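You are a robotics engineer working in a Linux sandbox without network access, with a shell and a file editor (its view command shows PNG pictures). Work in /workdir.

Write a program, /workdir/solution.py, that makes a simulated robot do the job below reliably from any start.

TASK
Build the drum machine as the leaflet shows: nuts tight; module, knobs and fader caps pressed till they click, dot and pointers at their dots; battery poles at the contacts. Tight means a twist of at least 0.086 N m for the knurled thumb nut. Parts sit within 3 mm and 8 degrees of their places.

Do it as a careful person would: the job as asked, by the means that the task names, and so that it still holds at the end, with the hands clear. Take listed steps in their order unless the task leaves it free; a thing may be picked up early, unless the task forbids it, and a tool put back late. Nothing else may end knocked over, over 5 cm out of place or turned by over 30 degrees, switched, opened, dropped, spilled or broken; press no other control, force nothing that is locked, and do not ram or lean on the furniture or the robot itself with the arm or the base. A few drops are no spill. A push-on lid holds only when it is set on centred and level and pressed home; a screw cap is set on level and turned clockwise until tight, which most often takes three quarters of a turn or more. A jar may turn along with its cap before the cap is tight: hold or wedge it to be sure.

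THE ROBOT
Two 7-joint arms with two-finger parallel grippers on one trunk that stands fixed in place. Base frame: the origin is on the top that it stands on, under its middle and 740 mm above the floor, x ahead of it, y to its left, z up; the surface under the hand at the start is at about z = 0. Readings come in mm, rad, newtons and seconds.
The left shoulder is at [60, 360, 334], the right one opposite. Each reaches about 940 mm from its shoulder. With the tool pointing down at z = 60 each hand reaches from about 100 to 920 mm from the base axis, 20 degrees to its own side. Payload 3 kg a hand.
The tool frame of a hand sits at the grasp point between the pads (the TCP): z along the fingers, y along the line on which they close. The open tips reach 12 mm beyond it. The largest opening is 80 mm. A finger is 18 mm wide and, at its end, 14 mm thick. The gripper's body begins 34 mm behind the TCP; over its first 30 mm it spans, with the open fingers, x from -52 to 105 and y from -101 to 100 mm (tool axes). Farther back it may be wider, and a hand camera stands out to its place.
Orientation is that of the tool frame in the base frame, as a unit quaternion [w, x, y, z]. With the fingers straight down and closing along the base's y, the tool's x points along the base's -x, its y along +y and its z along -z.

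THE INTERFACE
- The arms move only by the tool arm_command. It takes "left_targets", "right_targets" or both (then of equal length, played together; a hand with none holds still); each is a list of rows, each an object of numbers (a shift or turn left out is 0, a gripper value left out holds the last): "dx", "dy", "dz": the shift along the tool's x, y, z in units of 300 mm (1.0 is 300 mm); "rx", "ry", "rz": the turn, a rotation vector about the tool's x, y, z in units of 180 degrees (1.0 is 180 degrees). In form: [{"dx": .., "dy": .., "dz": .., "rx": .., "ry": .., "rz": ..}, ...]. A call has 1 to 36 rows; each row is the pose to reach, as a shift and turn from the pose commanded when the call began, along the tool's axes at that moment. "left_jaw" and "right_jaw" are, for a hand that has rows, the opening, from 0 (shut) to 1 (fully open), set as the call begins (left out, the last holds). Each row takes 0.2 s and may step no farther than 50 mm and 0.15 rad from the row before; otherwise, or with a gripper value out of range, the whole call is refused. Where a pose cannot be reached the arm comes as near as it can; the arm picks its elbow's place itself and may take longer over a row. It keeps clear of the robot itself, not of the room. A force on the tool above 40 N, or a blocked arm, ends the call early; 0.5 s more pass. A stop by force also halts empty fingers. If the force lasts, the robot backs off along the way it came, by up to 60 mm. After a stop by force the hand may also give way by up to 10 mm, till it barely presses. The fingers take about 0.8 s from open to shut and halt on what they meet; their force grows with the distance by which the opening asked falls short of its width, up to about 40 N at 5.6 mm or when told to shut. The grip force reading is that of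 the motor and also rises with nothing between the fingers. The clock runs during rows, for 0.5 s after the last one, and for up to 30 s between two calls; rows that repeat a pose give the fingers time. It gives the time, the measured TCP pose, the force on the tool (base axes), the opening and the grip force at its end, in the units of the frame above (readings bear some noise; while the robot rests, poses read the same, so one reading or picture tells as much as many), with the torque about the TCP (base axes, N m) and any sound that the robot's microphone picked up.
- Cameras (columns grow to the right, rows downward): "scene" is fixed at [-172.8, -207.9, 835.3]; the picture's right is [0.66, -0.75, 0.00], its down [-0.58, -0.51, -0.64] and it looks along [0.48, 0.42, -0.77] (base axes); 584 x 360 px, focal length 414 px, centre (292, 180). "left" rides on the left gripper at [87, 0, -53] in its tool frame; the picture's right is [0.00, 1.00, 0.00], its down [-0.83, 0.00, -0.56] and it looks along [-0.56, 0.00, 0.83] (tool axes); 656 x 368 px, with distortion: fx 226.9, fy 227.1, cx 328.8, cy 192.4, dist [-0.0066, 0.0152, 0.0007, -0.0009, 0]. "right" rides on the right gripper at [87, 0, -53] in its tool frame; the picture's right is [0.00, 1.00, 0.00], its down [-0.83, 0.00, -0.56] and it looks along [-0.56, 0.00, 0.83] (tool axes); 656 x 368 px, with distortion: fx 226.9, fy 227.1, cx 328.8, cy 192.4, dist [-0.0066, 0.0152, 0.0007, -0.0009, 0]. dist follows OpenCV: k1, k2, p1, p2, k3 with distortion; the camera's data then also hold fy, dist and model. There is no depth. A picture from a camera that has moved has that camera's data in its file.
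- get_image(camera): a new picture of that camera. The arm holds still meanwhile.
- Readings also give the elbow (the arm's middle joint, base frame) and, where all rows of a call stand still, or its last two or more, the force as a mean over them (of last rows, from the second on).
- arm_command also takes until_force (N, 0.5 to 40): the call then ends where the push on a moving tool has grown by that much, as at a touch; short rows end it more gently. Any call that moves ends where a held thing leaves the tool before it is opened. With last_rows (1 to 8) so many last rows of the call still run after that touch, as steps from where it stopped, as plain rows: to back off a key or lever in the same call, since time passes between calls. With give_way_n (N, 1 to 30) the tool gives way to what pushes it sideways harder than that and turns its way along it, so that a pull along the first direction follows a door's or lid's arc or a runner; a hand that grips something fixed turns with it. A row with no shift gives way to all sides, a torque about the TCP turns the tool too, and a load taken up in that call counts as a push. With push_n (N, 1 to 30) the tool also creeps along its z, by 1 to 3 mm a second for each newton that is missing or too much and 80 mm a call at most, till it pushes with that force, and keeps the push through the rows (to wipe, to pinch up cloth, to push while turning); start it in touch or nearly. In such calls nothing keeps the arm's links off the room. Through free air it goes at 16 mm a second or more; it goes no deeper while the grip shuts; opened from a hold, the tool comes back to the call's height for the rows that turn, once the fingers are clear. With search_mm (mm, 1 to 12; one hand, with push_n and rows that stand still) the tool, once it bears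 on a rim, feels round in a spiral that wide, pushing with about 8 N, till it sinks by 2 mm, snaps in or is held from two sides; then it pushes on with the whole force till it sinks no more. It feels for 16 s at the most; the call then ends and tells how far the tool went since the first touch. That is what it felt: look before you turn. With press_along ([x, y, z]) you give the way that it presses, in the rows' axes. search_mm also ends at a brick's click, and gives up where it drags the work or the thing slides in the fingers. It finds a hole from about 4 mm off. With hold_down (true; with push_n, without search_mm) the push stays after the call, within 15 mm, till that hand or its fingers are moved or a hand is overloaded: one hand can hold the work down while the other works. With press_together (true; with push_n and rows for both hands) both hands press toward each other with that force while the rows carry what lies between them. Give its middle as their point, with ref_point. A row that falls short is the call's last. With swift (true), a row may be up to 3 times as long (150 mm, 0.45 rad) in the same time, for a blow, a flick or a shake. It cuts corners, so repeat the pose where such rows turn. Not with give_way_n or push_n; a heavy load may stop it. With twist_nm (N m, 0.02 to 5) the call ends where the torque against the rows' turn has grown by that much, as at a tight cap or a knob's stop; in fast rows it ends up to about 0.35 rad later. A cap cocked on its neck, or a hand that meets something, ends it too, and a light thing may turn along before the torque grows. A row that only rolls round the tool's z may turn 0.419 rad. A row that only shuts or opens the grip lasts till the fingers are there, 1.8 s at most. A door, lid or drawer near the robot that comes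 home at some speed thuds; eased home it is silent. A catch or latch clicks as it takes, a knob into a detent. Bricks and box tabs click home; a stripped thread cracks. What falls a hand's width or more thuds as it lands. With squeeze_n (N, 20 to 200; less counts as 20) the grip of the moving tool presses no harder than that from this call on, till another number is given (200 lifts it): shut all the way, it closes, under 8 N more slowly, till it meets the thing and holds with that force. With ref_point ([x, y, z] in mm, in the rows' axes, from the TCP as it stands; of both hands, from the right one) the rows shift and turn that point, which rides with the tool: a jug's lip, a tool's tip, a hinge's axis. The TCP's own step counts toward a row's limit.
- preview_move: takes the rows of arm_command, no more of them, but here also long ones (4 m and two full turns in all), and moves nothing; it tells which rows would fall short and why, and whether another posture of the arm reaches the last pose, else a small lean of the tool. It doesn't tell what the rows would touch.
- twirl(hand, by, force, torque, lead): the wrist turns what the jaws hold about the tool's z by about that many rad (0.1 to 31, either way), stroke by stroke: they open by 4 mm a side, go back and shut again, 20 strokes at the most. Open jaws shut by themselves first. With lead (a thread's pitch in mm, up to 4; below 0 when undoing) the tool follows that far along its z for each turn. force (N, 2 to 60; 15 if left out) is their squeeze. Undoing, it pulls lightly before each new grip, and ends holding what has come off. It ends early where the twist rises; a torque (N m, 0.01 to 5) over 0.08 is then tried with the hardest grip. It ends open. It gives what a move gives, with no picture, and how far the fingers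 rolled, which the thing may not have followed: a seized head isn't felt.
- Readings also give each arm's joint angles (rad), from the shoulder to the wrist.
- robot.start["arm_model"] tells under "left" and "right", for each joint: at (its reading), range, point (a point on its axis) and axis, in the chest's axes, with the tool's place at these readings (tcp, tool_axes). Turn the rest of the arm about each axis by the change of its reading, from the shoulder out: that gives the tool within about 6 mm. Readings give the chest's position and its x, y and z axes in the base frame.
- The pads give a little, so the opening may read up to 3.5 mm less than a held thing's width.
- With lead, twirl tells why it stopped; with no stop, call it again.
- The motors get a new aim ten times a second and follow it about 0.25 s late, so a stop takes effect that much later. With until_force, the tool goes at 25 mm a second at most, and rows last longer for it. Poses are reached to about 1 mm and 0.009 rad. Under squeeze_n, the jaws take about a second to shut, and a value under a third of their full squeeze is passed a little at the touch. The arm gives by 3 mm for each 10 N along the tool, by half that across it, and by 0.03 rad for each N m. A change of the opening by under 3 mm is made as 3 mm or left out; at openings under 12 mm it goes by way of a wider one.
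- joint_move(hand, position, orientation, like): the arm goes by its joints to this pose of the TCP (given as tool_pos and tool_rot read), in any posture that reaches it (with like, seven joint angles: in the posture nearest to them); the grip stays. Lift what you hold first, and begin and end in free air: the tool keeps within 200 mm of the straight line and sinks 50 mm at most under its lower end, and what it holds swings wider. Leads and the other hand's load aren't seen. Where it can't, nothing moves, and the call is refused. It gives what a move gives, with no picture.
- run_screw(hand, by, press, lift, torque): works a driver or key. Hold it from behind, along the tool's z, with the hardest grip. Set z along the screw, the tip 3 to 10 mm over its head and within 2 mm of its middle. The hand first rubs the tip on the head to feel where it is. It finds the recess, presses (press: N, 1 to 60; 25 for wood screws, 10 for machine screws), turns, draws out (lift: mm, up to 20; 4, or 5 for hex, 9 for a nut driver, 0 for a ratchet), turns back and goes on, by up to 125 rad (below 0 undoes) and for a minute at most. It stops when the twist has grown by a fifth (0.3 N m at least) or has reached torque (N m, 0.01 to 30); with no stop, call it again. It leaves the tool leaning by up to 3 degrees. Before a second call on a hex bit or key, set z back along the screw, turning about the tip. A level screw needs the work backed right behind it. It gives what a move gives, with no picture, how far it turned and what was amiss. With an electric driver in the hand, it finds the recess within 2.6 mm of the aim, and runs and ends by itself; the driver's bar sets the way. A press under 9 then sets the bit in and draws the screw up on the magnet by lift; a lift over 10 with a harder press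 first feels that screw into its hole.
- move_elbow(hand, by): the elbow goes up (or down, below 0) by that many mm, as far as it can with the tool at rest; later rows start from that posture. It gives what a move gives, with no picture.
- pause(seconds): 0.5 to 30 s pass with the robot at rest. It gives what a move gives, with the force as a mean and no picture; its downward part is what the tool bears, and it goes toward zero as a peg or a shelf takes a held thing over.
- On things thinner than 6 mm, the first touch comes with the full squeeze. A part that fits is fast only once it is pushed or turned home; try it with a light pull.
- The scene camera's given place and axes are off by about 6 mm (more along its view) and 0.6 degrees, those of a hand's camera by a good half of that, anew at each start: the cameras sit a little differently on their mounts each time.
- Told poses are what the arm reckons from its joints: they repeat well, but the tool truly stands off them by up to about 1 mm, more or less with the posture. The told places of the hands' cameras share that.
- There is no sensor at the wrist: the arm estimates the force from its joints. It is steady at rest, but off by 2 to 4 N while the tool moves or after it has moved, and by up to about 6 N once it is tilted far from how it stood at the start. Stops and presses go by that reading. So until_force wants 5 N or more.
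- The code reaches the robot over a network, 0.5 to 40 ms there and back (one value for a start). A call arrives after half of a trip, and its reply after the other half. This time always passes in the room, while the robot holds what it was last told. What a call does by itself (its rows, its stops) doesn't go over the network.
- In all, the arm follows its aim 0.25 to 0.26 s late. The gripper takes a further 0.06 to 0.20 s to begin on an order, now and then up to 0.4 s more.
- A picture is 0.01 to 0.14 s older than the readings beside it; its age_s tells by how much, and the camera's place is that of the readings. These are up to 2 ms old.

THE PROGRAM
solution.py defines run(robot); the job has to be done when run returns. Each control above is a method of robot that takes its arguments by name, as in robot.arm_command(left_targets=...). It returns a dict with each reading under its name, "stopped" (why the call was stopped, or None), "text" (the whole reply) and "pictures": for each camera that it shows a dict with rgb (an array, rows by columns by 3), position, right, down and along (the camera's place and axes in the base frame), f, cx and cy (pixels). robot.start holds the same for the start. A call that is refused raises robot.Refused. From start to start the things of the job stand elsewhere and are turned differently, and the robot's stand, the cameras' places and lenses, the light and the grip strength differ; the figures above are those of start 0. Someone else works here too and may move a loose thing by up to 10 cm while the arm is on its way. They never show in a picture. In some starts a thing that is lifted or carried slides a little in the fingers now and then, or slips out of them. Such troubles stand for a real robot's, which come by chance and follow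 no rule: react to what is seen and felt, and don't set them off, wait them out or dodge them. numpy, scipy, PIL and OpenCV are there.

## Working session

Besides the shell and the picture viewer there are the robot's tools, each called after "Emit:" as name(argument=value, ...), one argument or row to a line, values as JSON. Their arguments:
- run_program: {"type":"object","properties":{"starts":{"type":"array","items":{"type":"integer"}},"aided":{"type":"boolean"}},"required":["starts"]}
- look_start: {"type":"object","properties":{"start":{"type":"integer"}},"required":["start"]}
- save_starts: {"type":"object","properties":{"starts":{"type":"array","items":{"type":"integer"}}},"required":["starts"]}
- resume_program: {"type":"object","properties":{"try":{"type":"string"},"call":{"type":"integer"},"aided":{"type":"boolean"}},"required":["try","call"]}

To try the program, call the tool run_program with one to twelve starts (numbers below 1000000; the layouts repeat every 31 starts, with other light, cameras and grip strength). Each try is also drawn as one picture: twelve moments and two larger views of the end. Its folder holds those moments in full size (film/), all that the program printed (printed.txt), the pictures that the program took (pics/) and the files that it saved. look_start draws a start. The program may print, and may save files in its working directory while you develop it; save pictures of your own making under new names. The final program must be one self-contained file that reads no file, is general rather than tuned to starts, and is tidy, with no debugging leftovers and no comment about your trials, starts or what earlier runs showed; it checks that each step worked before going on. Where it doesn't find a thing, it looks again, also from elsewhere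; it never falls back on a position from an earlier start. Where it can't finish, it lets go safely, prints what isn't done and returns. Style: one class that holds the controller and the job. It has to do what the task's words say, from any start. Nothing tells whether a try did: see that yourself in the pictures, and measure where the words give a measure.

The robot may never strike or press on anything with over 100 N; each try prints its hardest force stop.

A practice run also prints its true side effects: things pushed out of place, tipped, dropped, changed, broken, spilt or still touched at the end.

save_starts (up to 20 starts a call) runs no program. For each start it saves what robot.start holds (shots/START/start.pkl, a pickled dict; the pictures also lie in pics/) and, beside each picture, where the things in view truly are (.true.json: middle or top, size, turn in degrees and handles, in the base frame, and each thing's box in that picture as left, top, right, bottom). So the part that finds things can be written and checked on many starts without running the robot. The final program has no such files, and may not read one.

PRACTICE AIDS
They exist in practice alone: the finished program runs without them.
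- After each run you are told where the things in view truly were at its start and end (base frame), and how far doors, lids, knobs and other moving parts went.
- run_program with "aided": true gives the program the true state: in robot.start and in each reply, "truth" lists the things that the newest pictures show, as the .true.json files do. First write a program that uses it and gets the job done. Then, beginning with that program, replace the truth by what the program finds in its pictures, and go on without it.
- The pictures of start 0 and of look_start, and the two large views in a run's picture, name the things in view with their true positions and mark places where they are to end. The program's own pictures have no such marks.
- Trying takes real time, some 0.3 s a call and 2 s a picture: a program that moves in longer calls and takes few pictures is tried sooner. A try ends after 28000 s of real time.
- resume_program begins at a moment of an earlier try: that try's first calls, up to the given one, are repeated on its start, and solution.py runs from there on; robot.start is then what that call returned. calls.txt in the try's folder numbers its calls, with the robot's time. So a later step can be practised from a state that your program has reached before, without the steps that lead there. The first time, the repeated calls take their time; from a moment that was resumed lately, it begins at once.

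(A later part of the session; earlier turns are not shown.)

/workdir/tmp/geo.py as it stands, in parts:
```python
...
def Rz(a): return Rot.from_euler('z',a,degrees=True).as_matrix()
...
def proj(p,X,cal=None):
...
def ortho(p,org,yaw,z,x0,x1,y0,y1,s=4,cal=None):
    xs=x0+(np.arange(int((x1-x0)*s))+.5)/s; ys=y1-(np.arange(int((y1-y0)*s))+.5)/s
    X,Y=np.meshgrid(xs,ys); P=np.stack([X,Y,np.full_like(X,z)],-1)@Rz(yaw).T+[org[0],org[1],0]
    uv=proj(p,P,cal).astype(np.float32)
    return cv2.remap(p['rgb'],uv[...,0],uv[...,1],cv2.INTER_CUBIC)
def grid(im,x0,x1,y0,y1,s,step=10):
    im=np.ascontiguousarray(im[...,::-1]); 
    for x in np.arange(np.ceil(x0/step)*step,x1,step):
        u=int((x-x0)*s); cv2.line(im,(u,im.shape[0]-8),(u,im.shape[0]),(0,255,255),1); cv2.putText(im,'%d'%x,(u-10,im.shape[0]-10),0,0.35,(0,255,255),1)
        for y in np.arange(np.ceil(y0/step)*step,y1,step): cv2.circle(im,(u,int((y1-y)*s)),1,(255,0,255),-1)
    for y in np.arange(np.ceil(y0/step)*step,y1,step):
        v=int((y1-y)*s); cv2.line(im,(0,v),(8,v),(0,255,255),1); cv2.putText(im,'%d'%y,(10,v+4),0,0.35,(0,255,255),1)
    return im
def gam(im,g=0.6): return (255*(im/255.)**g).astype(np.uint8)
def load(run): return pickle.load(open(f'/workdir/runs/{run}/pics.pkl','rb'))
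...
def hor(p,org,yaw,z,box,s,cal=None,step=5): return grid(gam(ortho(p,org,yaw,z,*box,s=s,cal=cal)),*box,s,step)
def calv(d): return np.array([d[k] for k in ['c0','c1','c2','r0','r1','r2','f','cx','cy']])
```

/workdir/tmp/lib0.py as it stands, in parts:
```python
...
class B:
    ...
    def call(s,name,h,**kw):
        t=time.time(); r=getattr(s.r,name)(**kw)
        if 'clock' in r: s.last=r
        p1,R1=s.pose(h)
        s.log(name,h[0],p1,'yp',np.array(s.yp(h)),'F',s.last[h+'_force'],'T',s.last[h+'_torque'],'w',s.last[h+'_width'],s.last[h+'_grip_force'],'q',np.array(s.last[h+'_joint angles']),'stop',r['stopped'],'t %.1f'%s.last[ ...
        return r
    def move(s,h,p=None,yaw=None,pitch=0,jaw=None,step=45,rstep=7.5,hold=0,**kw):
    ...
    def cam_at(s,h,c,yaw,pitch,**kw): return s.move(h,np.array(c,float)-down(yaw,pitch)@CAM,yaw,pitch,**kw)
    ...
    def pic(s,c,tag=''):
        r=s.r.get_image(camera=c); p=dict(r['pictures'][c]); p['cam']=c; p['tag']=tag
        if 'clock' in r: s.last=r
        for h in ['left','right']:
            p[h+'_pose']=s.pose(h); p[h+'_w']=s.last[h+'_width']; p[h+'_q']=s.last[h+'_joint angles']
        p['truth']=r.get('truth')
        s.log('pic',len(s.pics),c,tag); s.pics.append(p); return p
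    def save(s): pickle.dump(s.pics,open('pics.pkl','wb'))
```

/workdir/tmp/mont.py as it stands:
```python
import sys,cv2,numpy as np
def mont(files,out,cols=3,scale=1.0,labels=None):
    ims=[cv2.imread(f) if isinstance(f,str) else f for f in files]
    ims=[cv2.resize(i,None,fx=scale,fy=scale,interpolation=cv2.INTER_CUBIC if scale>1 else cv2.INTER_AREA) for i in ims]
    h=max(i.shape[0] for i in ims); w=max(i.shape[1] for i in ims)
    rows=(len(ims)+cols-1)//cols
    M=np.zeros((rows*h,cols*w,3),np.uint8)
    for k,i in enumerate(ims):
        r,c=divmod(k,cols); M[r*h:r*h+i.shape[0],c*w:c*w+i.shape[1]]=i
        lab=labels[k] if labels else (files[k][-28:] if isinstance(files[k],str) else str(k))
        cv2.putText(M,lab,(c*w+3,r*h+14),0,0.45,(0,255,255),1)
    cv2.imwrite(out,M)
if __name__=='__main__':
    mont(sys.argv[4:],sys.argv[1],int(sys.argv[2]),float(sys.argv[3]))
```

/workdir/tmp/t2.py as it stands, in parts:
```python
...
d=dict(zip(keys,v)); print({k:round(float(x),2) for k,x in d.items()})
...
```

View /workdir/tmp/a.png

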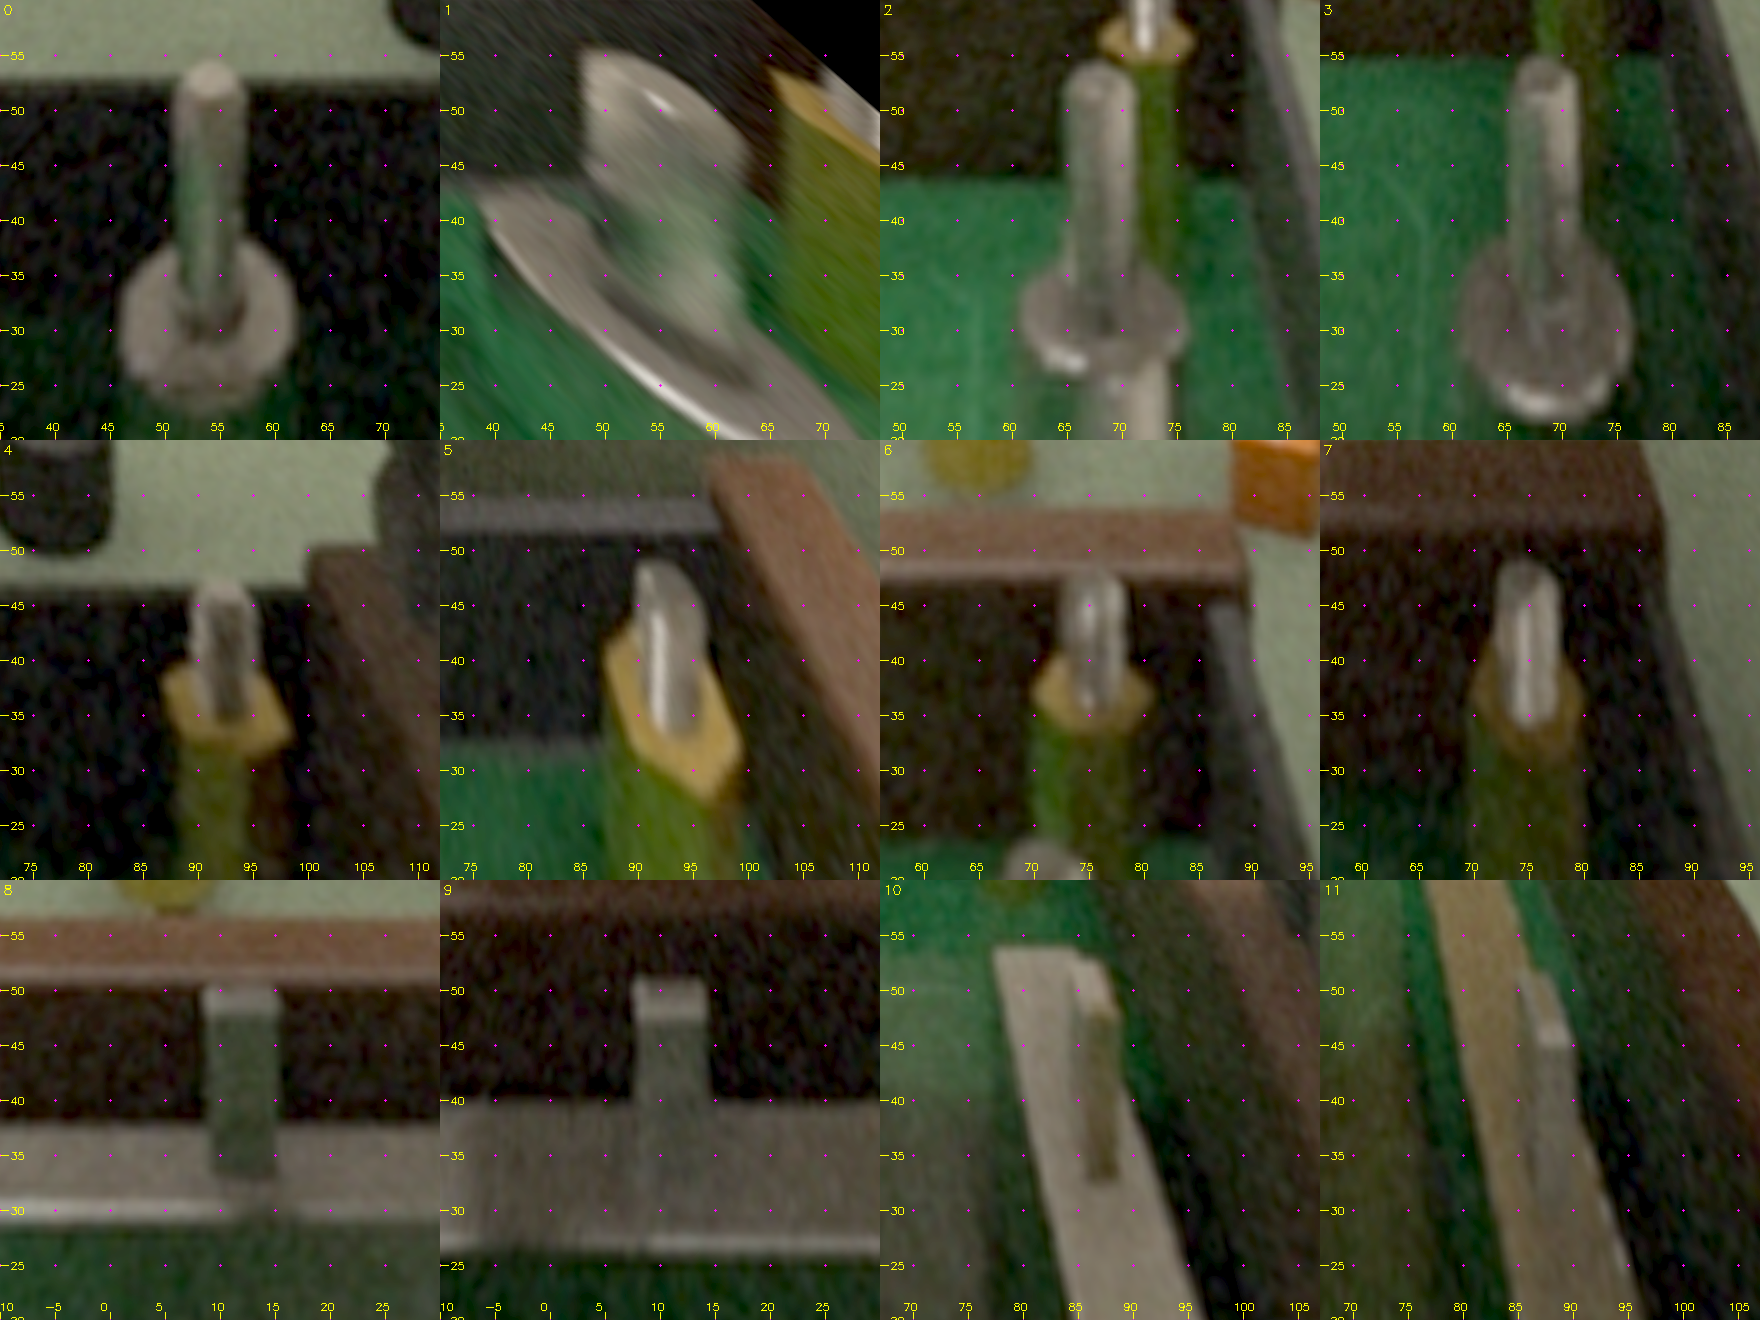

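```bash
cd /workdir/tmp
cat > t3.py <<'E'
from geo import *
P=load('005_start5'); d=pickle.load(open('d5.pkl','rb')); c=calv(d); o=(d['x'],d['y']); y=d['yaw']
print([(k,p['tag']) for k,p in enumerate(P)][33:])
def crop(k,X,r=60,sc=4):
    u=proj(P[k],np.array([X],float),c)[0]
    return np.ascontiguousarray(gam(cv2.resize(cv2.getRectSubPix(P[k]['rgb'],(2*r,2*r*3//4),tuple(map(float,u))),None,fx=sc*60/r,fy=sc*60/r,interpolation=cv2.INTER_CUBIC),.7)[::-1,::-1,::-1])
ims=[crop(k,(477,198,9),90) for k in [48,49,50,52]]+[crop(k,(539,363,8),65) for k in [54,55,57,59]]
ims+=[hor(P[k],o,y,20,(-70,10,0,60),6,c) for k in [9,17,28,26]]
mont(ims,'a.png',4,1)
ims=[hor(P[k],(275,324),-35,3,(-115,115,-100,100),4,c,10) for k in [38,43]]
mont(ims,'b.png',2,1)
E
python3 t3.py
```

```text
[(33, 'plate top'), (34, 'plate low'), (35, 'plate low'), (36, 'plate low'), (37, 'plate low'), (38, 'plate top'), (39, 'plate low'), (40, 'plate low'), (41, 'plate low'), (42, 'plate low'), (43, 'plate top'), (44, 'plate low'), (45, 'plate low'), (46, 'plate low'), (47, 'plate low'), (48, 'battery'), (49, 'battery'), (50, 'battery'), (51, 'battery'), (52, 'battery'), (53, 'battery'), (54, 'module'), (55, 'module'), (56, 'module'), (57, 'module'), (58, 'module'), (59, 'module')]
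```

View /workdir/tmp/a.png

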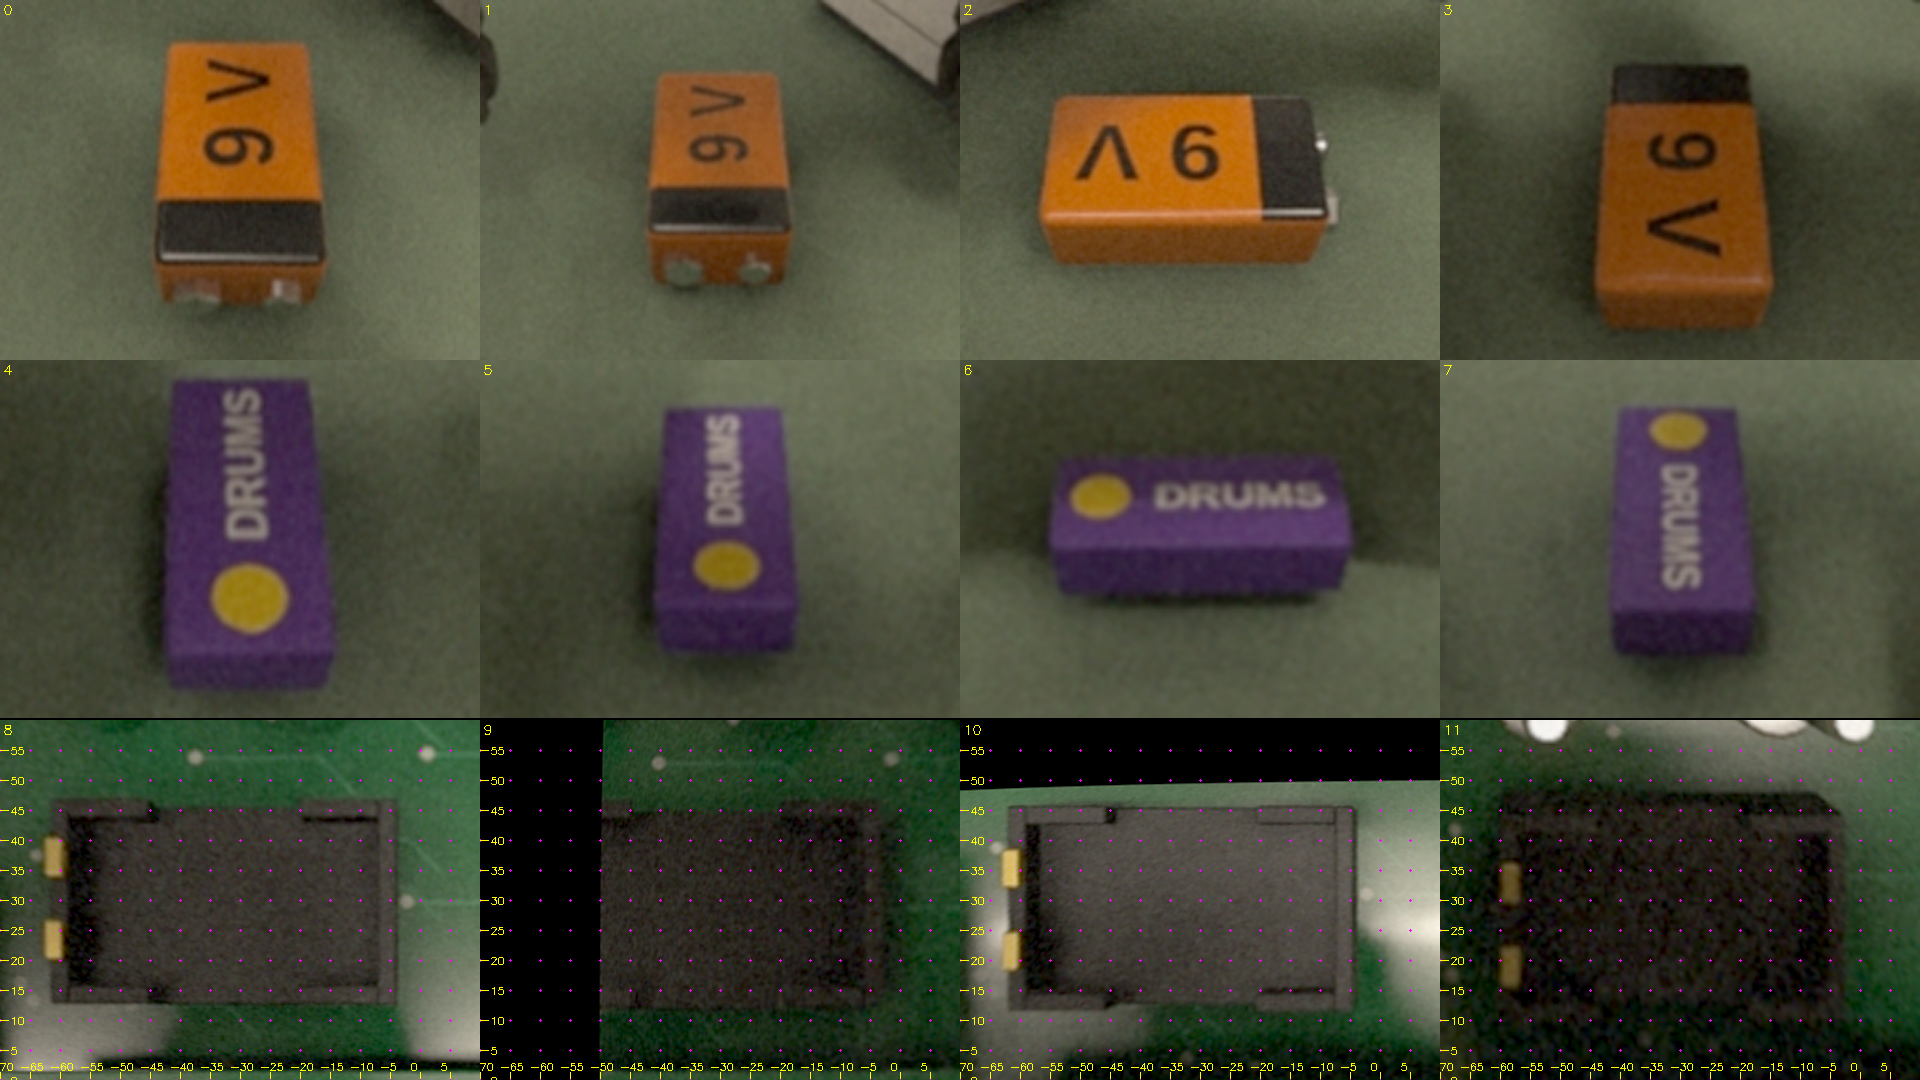

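View /workdir/tmp/b.png

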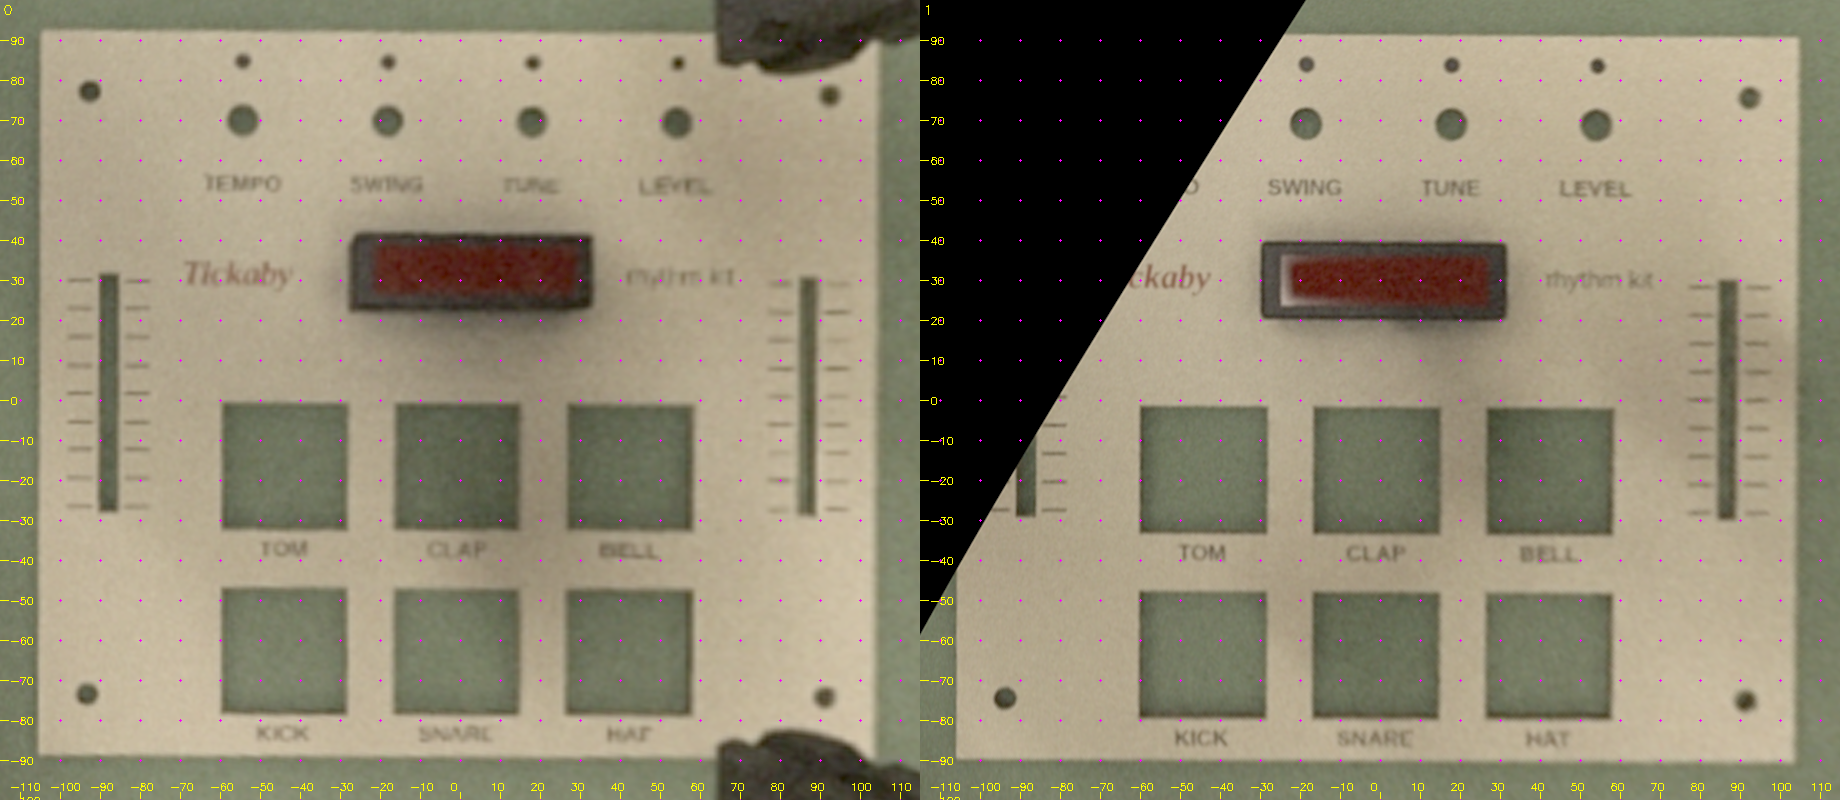

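```bash
cd /workdir/tmp
cat > t4.py <<'E'
from geo import *
import json,matplotlib
E
python3 t4.py 2>&1 | tail -1; cat > t4.py <<'E'
from geo import *
import json
S={'l':np.array([60,360.]),'r':np.array([60,-360.])}
for s in range(31):
    th={}
    for c in ['scene','left','right']:
        for t in json.load(open(f'../shots/{s}/pics/000_{c}.true.json'))['things']: th[(t['name'],tuple(t['centre']))]=t
    out=[]
    for (n,c),t in th.items():
        c=np.array(c[:2])
        if n=='face plate': c=c+(Rz(t['yaw'])@[0,29,0])[:2]
        r=[np.linalg.norm(c-S[h]) for h in 'lr']
        if n=='drum machine case':
            cs=[c+(Rz(t['yaw'])@[i*92,j*75,0])[:2] for i in (-1,1) for j in (-1,1)]
            out.insert(0,'case L%d-%d R%d-%d'%tuple(f([np.linalg.norm(q-S[h]) for q in cs]) for h in 'lr' for f in (min,max)))
        elif not any(305<x<760 for x in r) or c[0]<110: out.append('%s(%d,%d) L%d R%d'%(n.split()[-1],*c,*r))
    print(s,'; '.join(out))
# scene ortho mosaics
ims=[]
for s in [0,1,3,4,6,8,17,21,25,28,29,30]:
    p=pickle.load(open(f'../shots/{s}/start.pkl','rb'))['pictures']['scene']
    ims.append(grid(ortho(p,(0,0),-90,0,-750,750,-100,800,s=.42),-750,750,-100,800,.42,100))
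mont(ims,'a.png',3,1,[str(s) for s in [0,1,3,4,6,8,17,21,25,28,29,30]])
E
python3 t4.py
```

```text
ModuleNotFoundError: No module named 'matplotlib'
0 case L185-376 R579-805; plate(223,587) L280 R961
1 case L260-496 R398-632; plate(253,401) L197 R785
2 case L185-374 R583-809; pad(109,195) L172 R557; plate(142,624) L276 R987
3 case L252-488 R404-638; nut(106,-128) L490 R236
4 case L236-456 R383-608; pad(47,-89) L449 R271; nut(101,-183) L544 R181
5 case L294-531 R346-582
6 case L213-430 R379-591; plate(345,421) L292 R831
7 case L210-438 R472-702; pad(72,83) L277 R443; pad(15,-124) L486 R240
8 case L398-632 R253-490; nut(351,-448) L858 R304
9 case L231-376 R376-613; pad(108,-91) L453 R273; plate(276,396) L219 R786
10 case L185-374 R583-809; pad(74,154) L206 R514; plate(221,546) L246 R920
11 case L246-482 R406-638; pad(80,50) L310 R410; pad(93,-72) L433 R289
12 case L185-378 R579-807; pad(81,-18) L378 R342; plate(245,572) L282 R951
13 case L248-484 R392-622; plate(292,397) L235 R792
14 case L242-478 R415-648
15 case L243-480 R401-634; plate(260,393) L202 R779
16 case L347-578 R301-537; nut(183,-398) L767 R128
17 case L425-658 R240-475; pad(352,-389) L803 R293; nut(286,-452) L842 R244; knob(345,-444) L853 R297
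18 case L227-464 R377-607; pad(60,-123) L483 R237; pad(96,124) L238 R485; plate(238,399) L182 R780; nut(83,-66) L426 R294
19 case L260-496 R398-632; pad(98,-236) L597 R129; plate(258,389) L200 R774
20 case L294-514 R327-551; knob(330,-352) L761 R270
21 case L360-585 R339-575; nut(91,-72) L433 R289
22 case L222-420 R412-649
23 case L258-495 R367-601; plate(301,411) L246 R808
24 case L164-338 R629-818; pad(84,167) L194 R527
25 case L290-527 R422-650; pad(73,-216) L576 R144
26 case L239-477 R405-641; pad(101,87) L276 R448; pad(109,-159) L521 R206
27 case L260-496 R398-632; plate(282,410) L228 R802
28 case L192-428 R433-628; pad(53,-248) L608 R112; plate(340,424) L287 R833
29 case L204-427 R512-745; plate(284,561) L301 R948
30 case L281-518 R367-601; pad(87,-207) L567 R155
```

View /workdir/tmp/a.png

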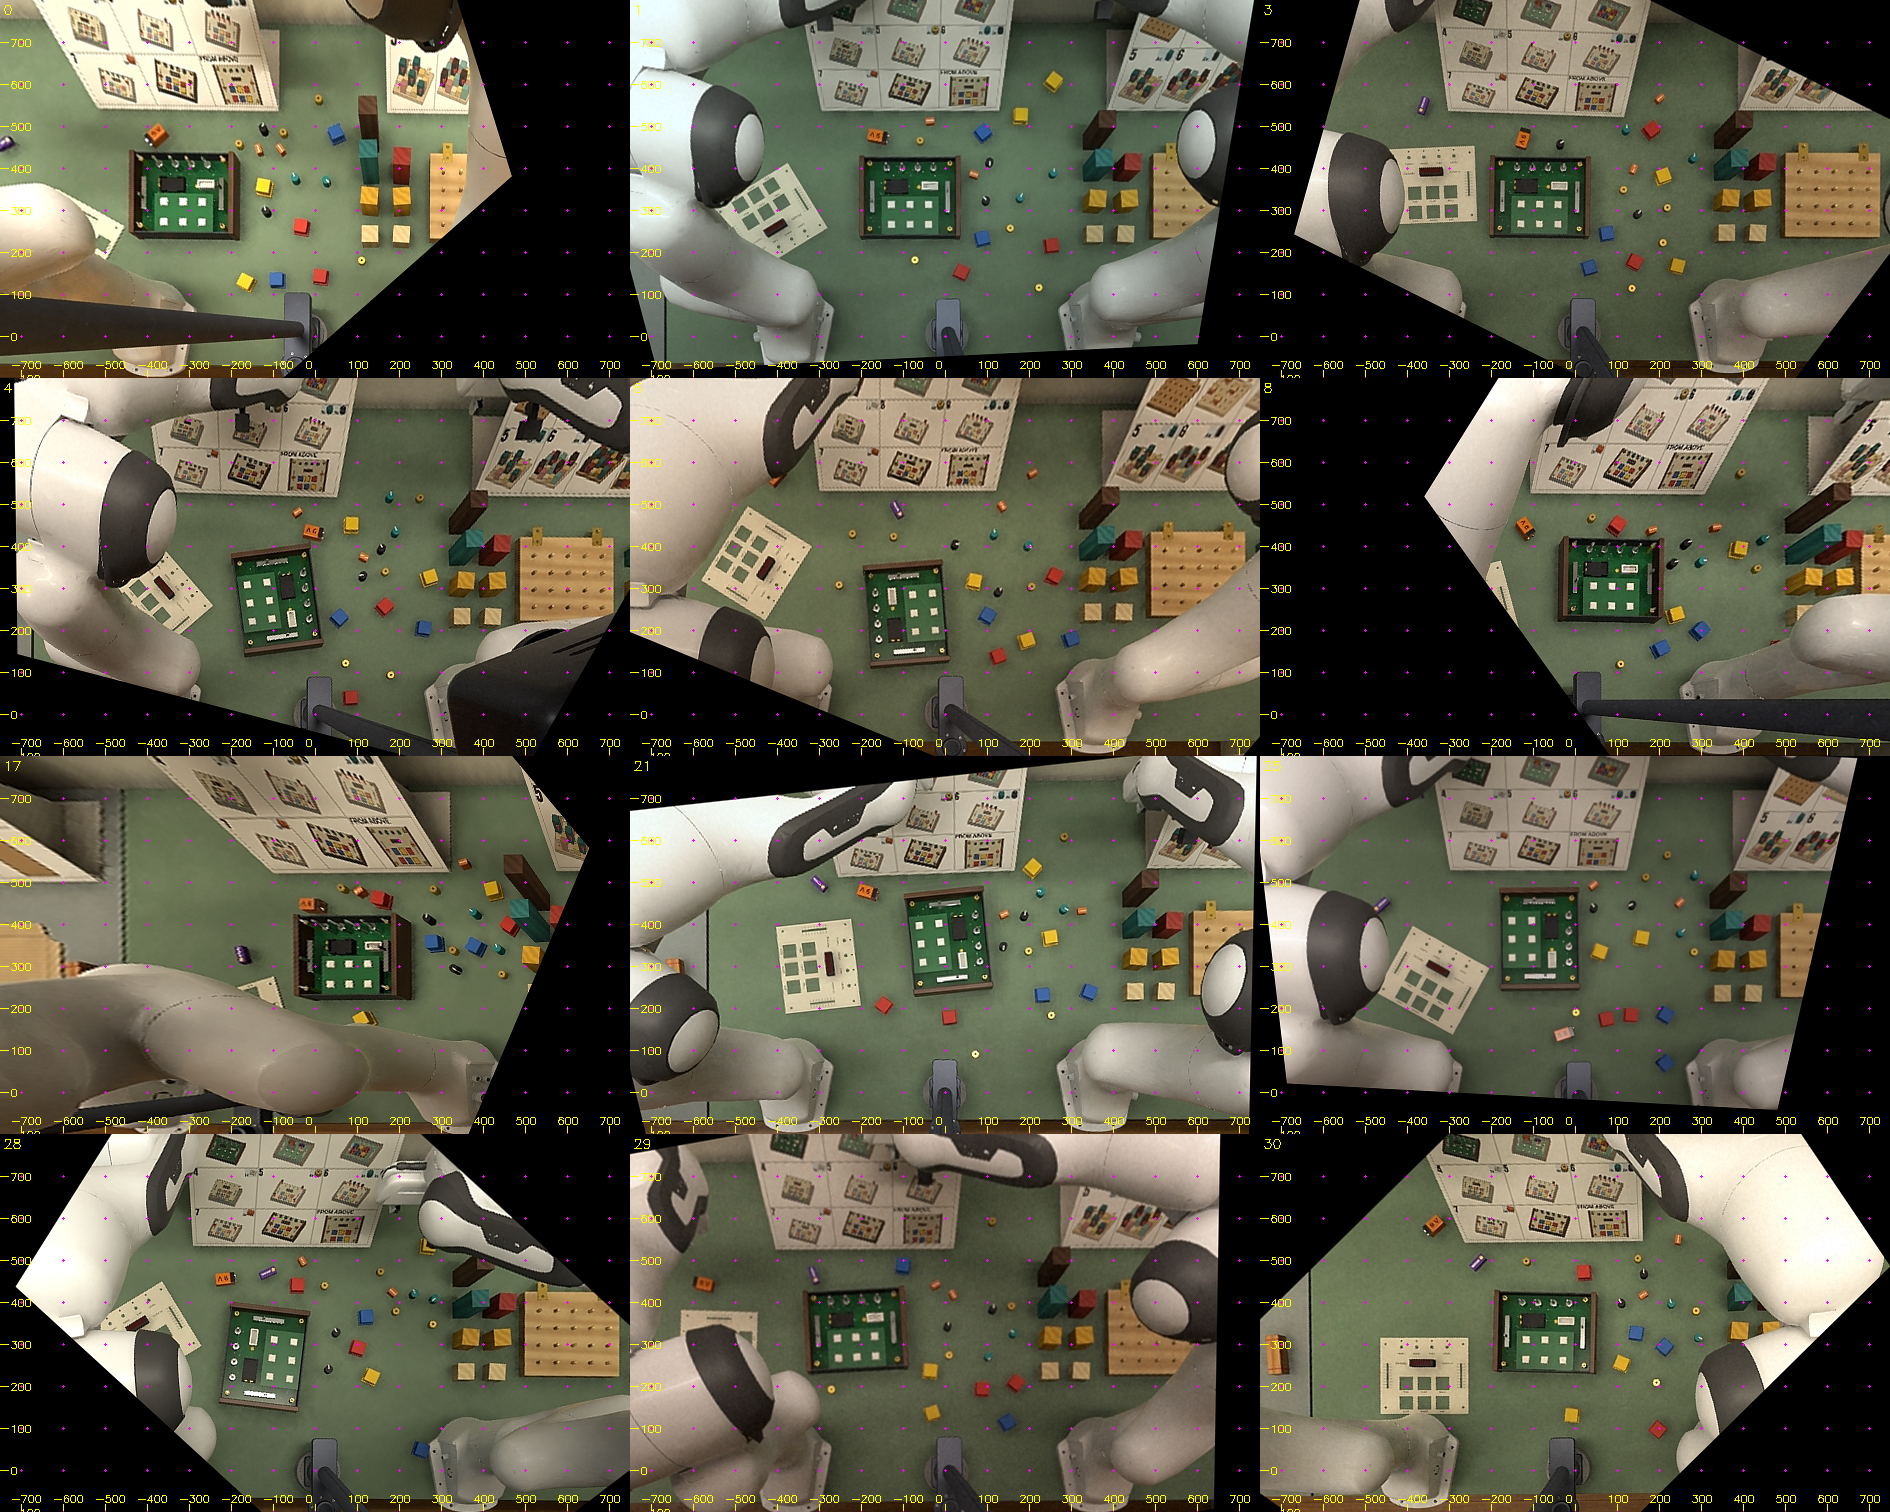

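```bash
cd /workdir
cat tmp/lib0.py > solution.py; cat >> solution.py <<'E'
def run(robot):
    b=B(robot)
    b.move('left',[400,150,260],0)
    b.move('right',[400,-250,260],90)
    b.cam_at('right',[400,-90,290],90,-56)
    for yaw in [-90,0]:
        for w in [80,30,0]:
            b.move('left',[400,150,260],yaw,jaw=w,hold=5); b.pic('right',f'yaw{yaw} w{w}'); b.pic('left',f'own w{w}')
    b.move('left',[400,150,260],-90,jaw=30,hold=3)
    b.cam_at('right',[400,-10,245],90,-56)
    for yaw in [-90,0]:
        for w in [30,12,0]:
            b.move('left',[400,150,260],yaw,jaw=w,hold=5); b.pic('right',f'near yaw{yaw} w{w}')
    b.move('right',[400,-300,260],0)
    b.move('left',[460,100,100],0)
    for w in [0,30,60]:
        b.move('left',[480,100,25],0,jaw=w,hold=3)
        b.move('left',[480,100,5],0,until_force=6,step=2)
        b.call('pause','left',seconds=.5)
    b.move('left',[460,100,100],0)
    b.save()
E
```

```text
(no output)
```

Emit:
run_program(
  starts=[5],
  aided=true,
)

```text
start 5: the program ran to its end; ended at 58 s after 47 calls; force stops 4, the hardest at 46 N; side effects: none; picture: runs/006_start5/film.png
truly, at the start (base frame, mm): drum machine case middle [310.0, 31.0, 26.0], turned -90.0 degrees; square battery middle [477.0, 198.0, 9.0], turned 57.0 degrees; red drum pad middle [259.0, -200.0, 9.0], turned -8.0 degrees; blue drum pad middle [153.0, -231.0, 9.0], turned 45.0 degrees; yellow drum pad middle [148.0, -18.0, 9.0], turned 89.0 degrees; blue drum pad middle [235.0, -140.0, 9.0], turned 112.0 degrees; yellow drum pad middle [344.0, -243.0, 9.0], turned -2.0 degrees; red drum pad middle [527.0, -225.0, 9.0], turned 11.0 degrees; face plate middle [275.0, 324.0, 9.0], turned -35.0 degrees; sound module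 middle [539.0, 363.0, 8.0], turned -86.0 degrees; knurled thumb nut middle [315.0, -161.0, 6.0], turned 88.0 degrees; knurled thumb nut middle [536.0, -362.0, 6.0], turned 61.0 degrees; knurled thumb nut middle [281.0, -261.0, 6.0], turned 92.0 degrees; knurled thumb nut middle [375.0, -163.0, 6.0], turned 127.0 degrees; black pointer knob middle [481.0, 4.0, 9.0], turned 19.0 degrees; teal pointer knob middle [451.0, -274.0, 9.0], turned 102.0 degrees
truly, at the end (base frame, mm): drum machine case middle [310.0, 31.0, 26.0], turned -90.0 degrees; square battery middle [477.0, 198.0, 9.0], turned 57.0 degrees; red drum pad middle [259.0, -200.0, 9.0], turned -8.0 degrees; blue drum pad middle [153.0, -231.0, 9.0], turned 45.0 degrees; yellow drum pad middle [148.0, -18.0, 9.0], turned 89.0 degrees; blue drum pad middle [235.0, -140.0, 9.0], turned 112.0 degrees; yellow drum pad middle [344.0, -243.0, 9.0], turned -2.0 degrees; red drum pad middle [527.0, -225.0, 9.0], turned 11.0 degrees; face plate middle [275.0, 324.0, 9.0], turned -35.0 degrees; sound module middle [539.0, 363.0, 8.0], turned -86.0 degrees; knurled thumb nut middle [315.0, -161.0, 6.0], turned 88.0 degrees; knurled thumb nut middle [536.0, -362.0, 6.0], turned 61.0 degrees; knurled thumb nut middle [281.0, -261.0, 6.0], turned 92.0 degrees; knurled thumb nut middle [375.0, -163.0, 6.0], turned 127.0 degrees; black pointer knob middle [481.0, 4.0, 9.0], turned 19.0 degrees; teal pointer knob middle [451.0, -274.0, 9.0], turned 102.0 degrees
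```

```bash
cd /workdir; tail -22 runs/006_start5/log.txt | sed 's/ q \[[^]]*\]//' | cut -c1-420; cd tmp; cat > t3.py <<'E'
from geo import *
P=load('006_start5')
ims=[]
for k in [0,2,4,6]:
    p=P[k]; t=p['left_pose'][0]
    ims.append(grid(gam(cv2.remap(p['rgb'],*np.moveaxis(proj(p,np.stack(np.broadcast_arrays(t[0]+(np.arange(900)[None]/3-150),t[1],t[2]+160-np.arange(570)[:,None]/3),-1)).astype(np.float32),-1,0),cv2.INTER_CUBIC)),-150,150,-30,160,3,20))
mont(ims,'a.png',2,1)
E
python3 t3.py
```

```text
pic 17 right near yaw0 w0
  want [ 400. -300.  260.] 0 0 None {}
arm_command r [ 398.8 -300.8  259.7] yp [-0.46  0.23] F [0.0, 0.4, -0.1] T [-0.04, 0.0, -0.09] w 69.0 0.0 stop None t 40.9 real 3.6 stops so far: 3, the hardest at 46 N
  want [460. 100. 100.] 0 0 None {}
arm_command l [460.4 100.1 100.1] yp [-0.46  0.12] F [-1.0, -0.7, 1.1] T [-0.2, 0.0, 0.17] w 0.0 0.0 stop None t 42.5 real 1.6 stops so far: 3, the hardest at 46 N
  want [480. 100.  25.] 0 0 0 {}
arm_command l [480.5  99.9  25.4] yp [-0.   -0.23] F [0.2, 0.8, 0.5] T [-0.39, -0.02, 0.17] w 0.0 0.0 stop None t 44.0 real 2.3 stops so far: 3, the hardest at 46 N
  want [480. 100.   5.] 0 0 None {'until_force': 6}
arm_command l [480.5 100.6  12.5] yp [ 0.11 -0.23] F [0.5, -0.1, 1.3] T [-0.14, 0.06, 0.04] w 0.0 0.1 stop stopped in row 9 (left hand): the force on the tool passed its limit at 40 N (the readings are from after the stop); the commanded pose is now the measured one t 46.2 real 2.6 stops so far: 4, the hardest at 46 N | stopped in row 9 (left hand): the force on the tool passed its limit at 40 N (the readings are fro
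pause l [480.4 100.5  12.5] yp [ 0.   -0.23] F [0.9, 0.3, 0.9] T [-0.17, 0.07, 0.05] w 0.0 0.3 stop None t 47.2 real 1.0 stops so far: 4, the hardest at 46 N
  want [480. 100.  25.] 0 0 30 {}
arm_command l [479.9 100.   25.2] yp [ 0.   -0.23] F [-0.1, -1.3, 0.9] T [-0.14, 0.0, -0.01] w 29.9 0.1 stop None t 48.5 real 1.2 stops so far: 4, the hardest at 46 N
  want [480. 100.   5.] 0 0 None {'until_force': 6}
arm_command l [480.4  99.9  12.3] yp [0.   0.34] F [0.5, -0.3, 2.2] T [-0.07, 0.01, 0.2] w 30.1 0.5 stop stopped in row 10 (left hand): the force on the tool changed by as much as was asked; the commanded pose now lies on the row's line, as far along as the tool got t 51.0 real 3.4 stops so far: 4, the hardest at 46 N | stopped in row 10 (left hand): the force on the tool changed by as much as was asked; the commande
pause l [480.4  99.9  12.3] yp [0.   0.34] F [0.7, -0.2, 2.2] T [-0.08, 0.02, 0.2] w 30.1 0.0 stop None t 52.0 real 1.1 stops so far: 4, the hardest at 46 N
  want [480. 100.  25.] 0 0 60 {}
arm_command l [479.4  99.7  24.8] yp [ 0.   -0.23] F [0.6, 0.1, 0.1] T [-0.13, 0.1, 0.01] w 60.0 0.1 stop None t 53.4 real 1.4 stops so far: 4, the hardest at 46 N
  want [480. 100.   5.] 0 0 None {'until_force': 6}
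arm_command l [480.  100.   12.3] yp [ 0.   -0.11] F [-0.2, -0.9, 1.9] T [-0.13, 0.07, 0.11] w 60.0 0.1 stop stopped in row 9 (left hand): the force on the tool changed by as much as was asked; the commanded pose now lies on the row's line, as far along as the tool got t 55.7 real 2.8 stops so far: 4, the hardest at 46 N | stopped in row 9 (left hand): the force on the tool changed by as much as was asked; the comman
pause l [480.  100.1  12.3] yp [ 0.   -0.23] F [0.0, -0.8, 1.3] T [-0.18, 0.05, 0.12] w 60.0 0.0 stop None t 56.7 real 1.9 stops so far: 4, the hardest at 46 N
  want [460. 100. 100.] 0 0 None {}
arm_command l [460.  100.   99.8] yp [0.   0.23] F [-0.7, 0.1, 0.4] T [-0.12, -0.04, -0.02] w 60.0 0.0 stop None t 57.8 real 1.3 stops so far: 4, the hardest at 46 N
```

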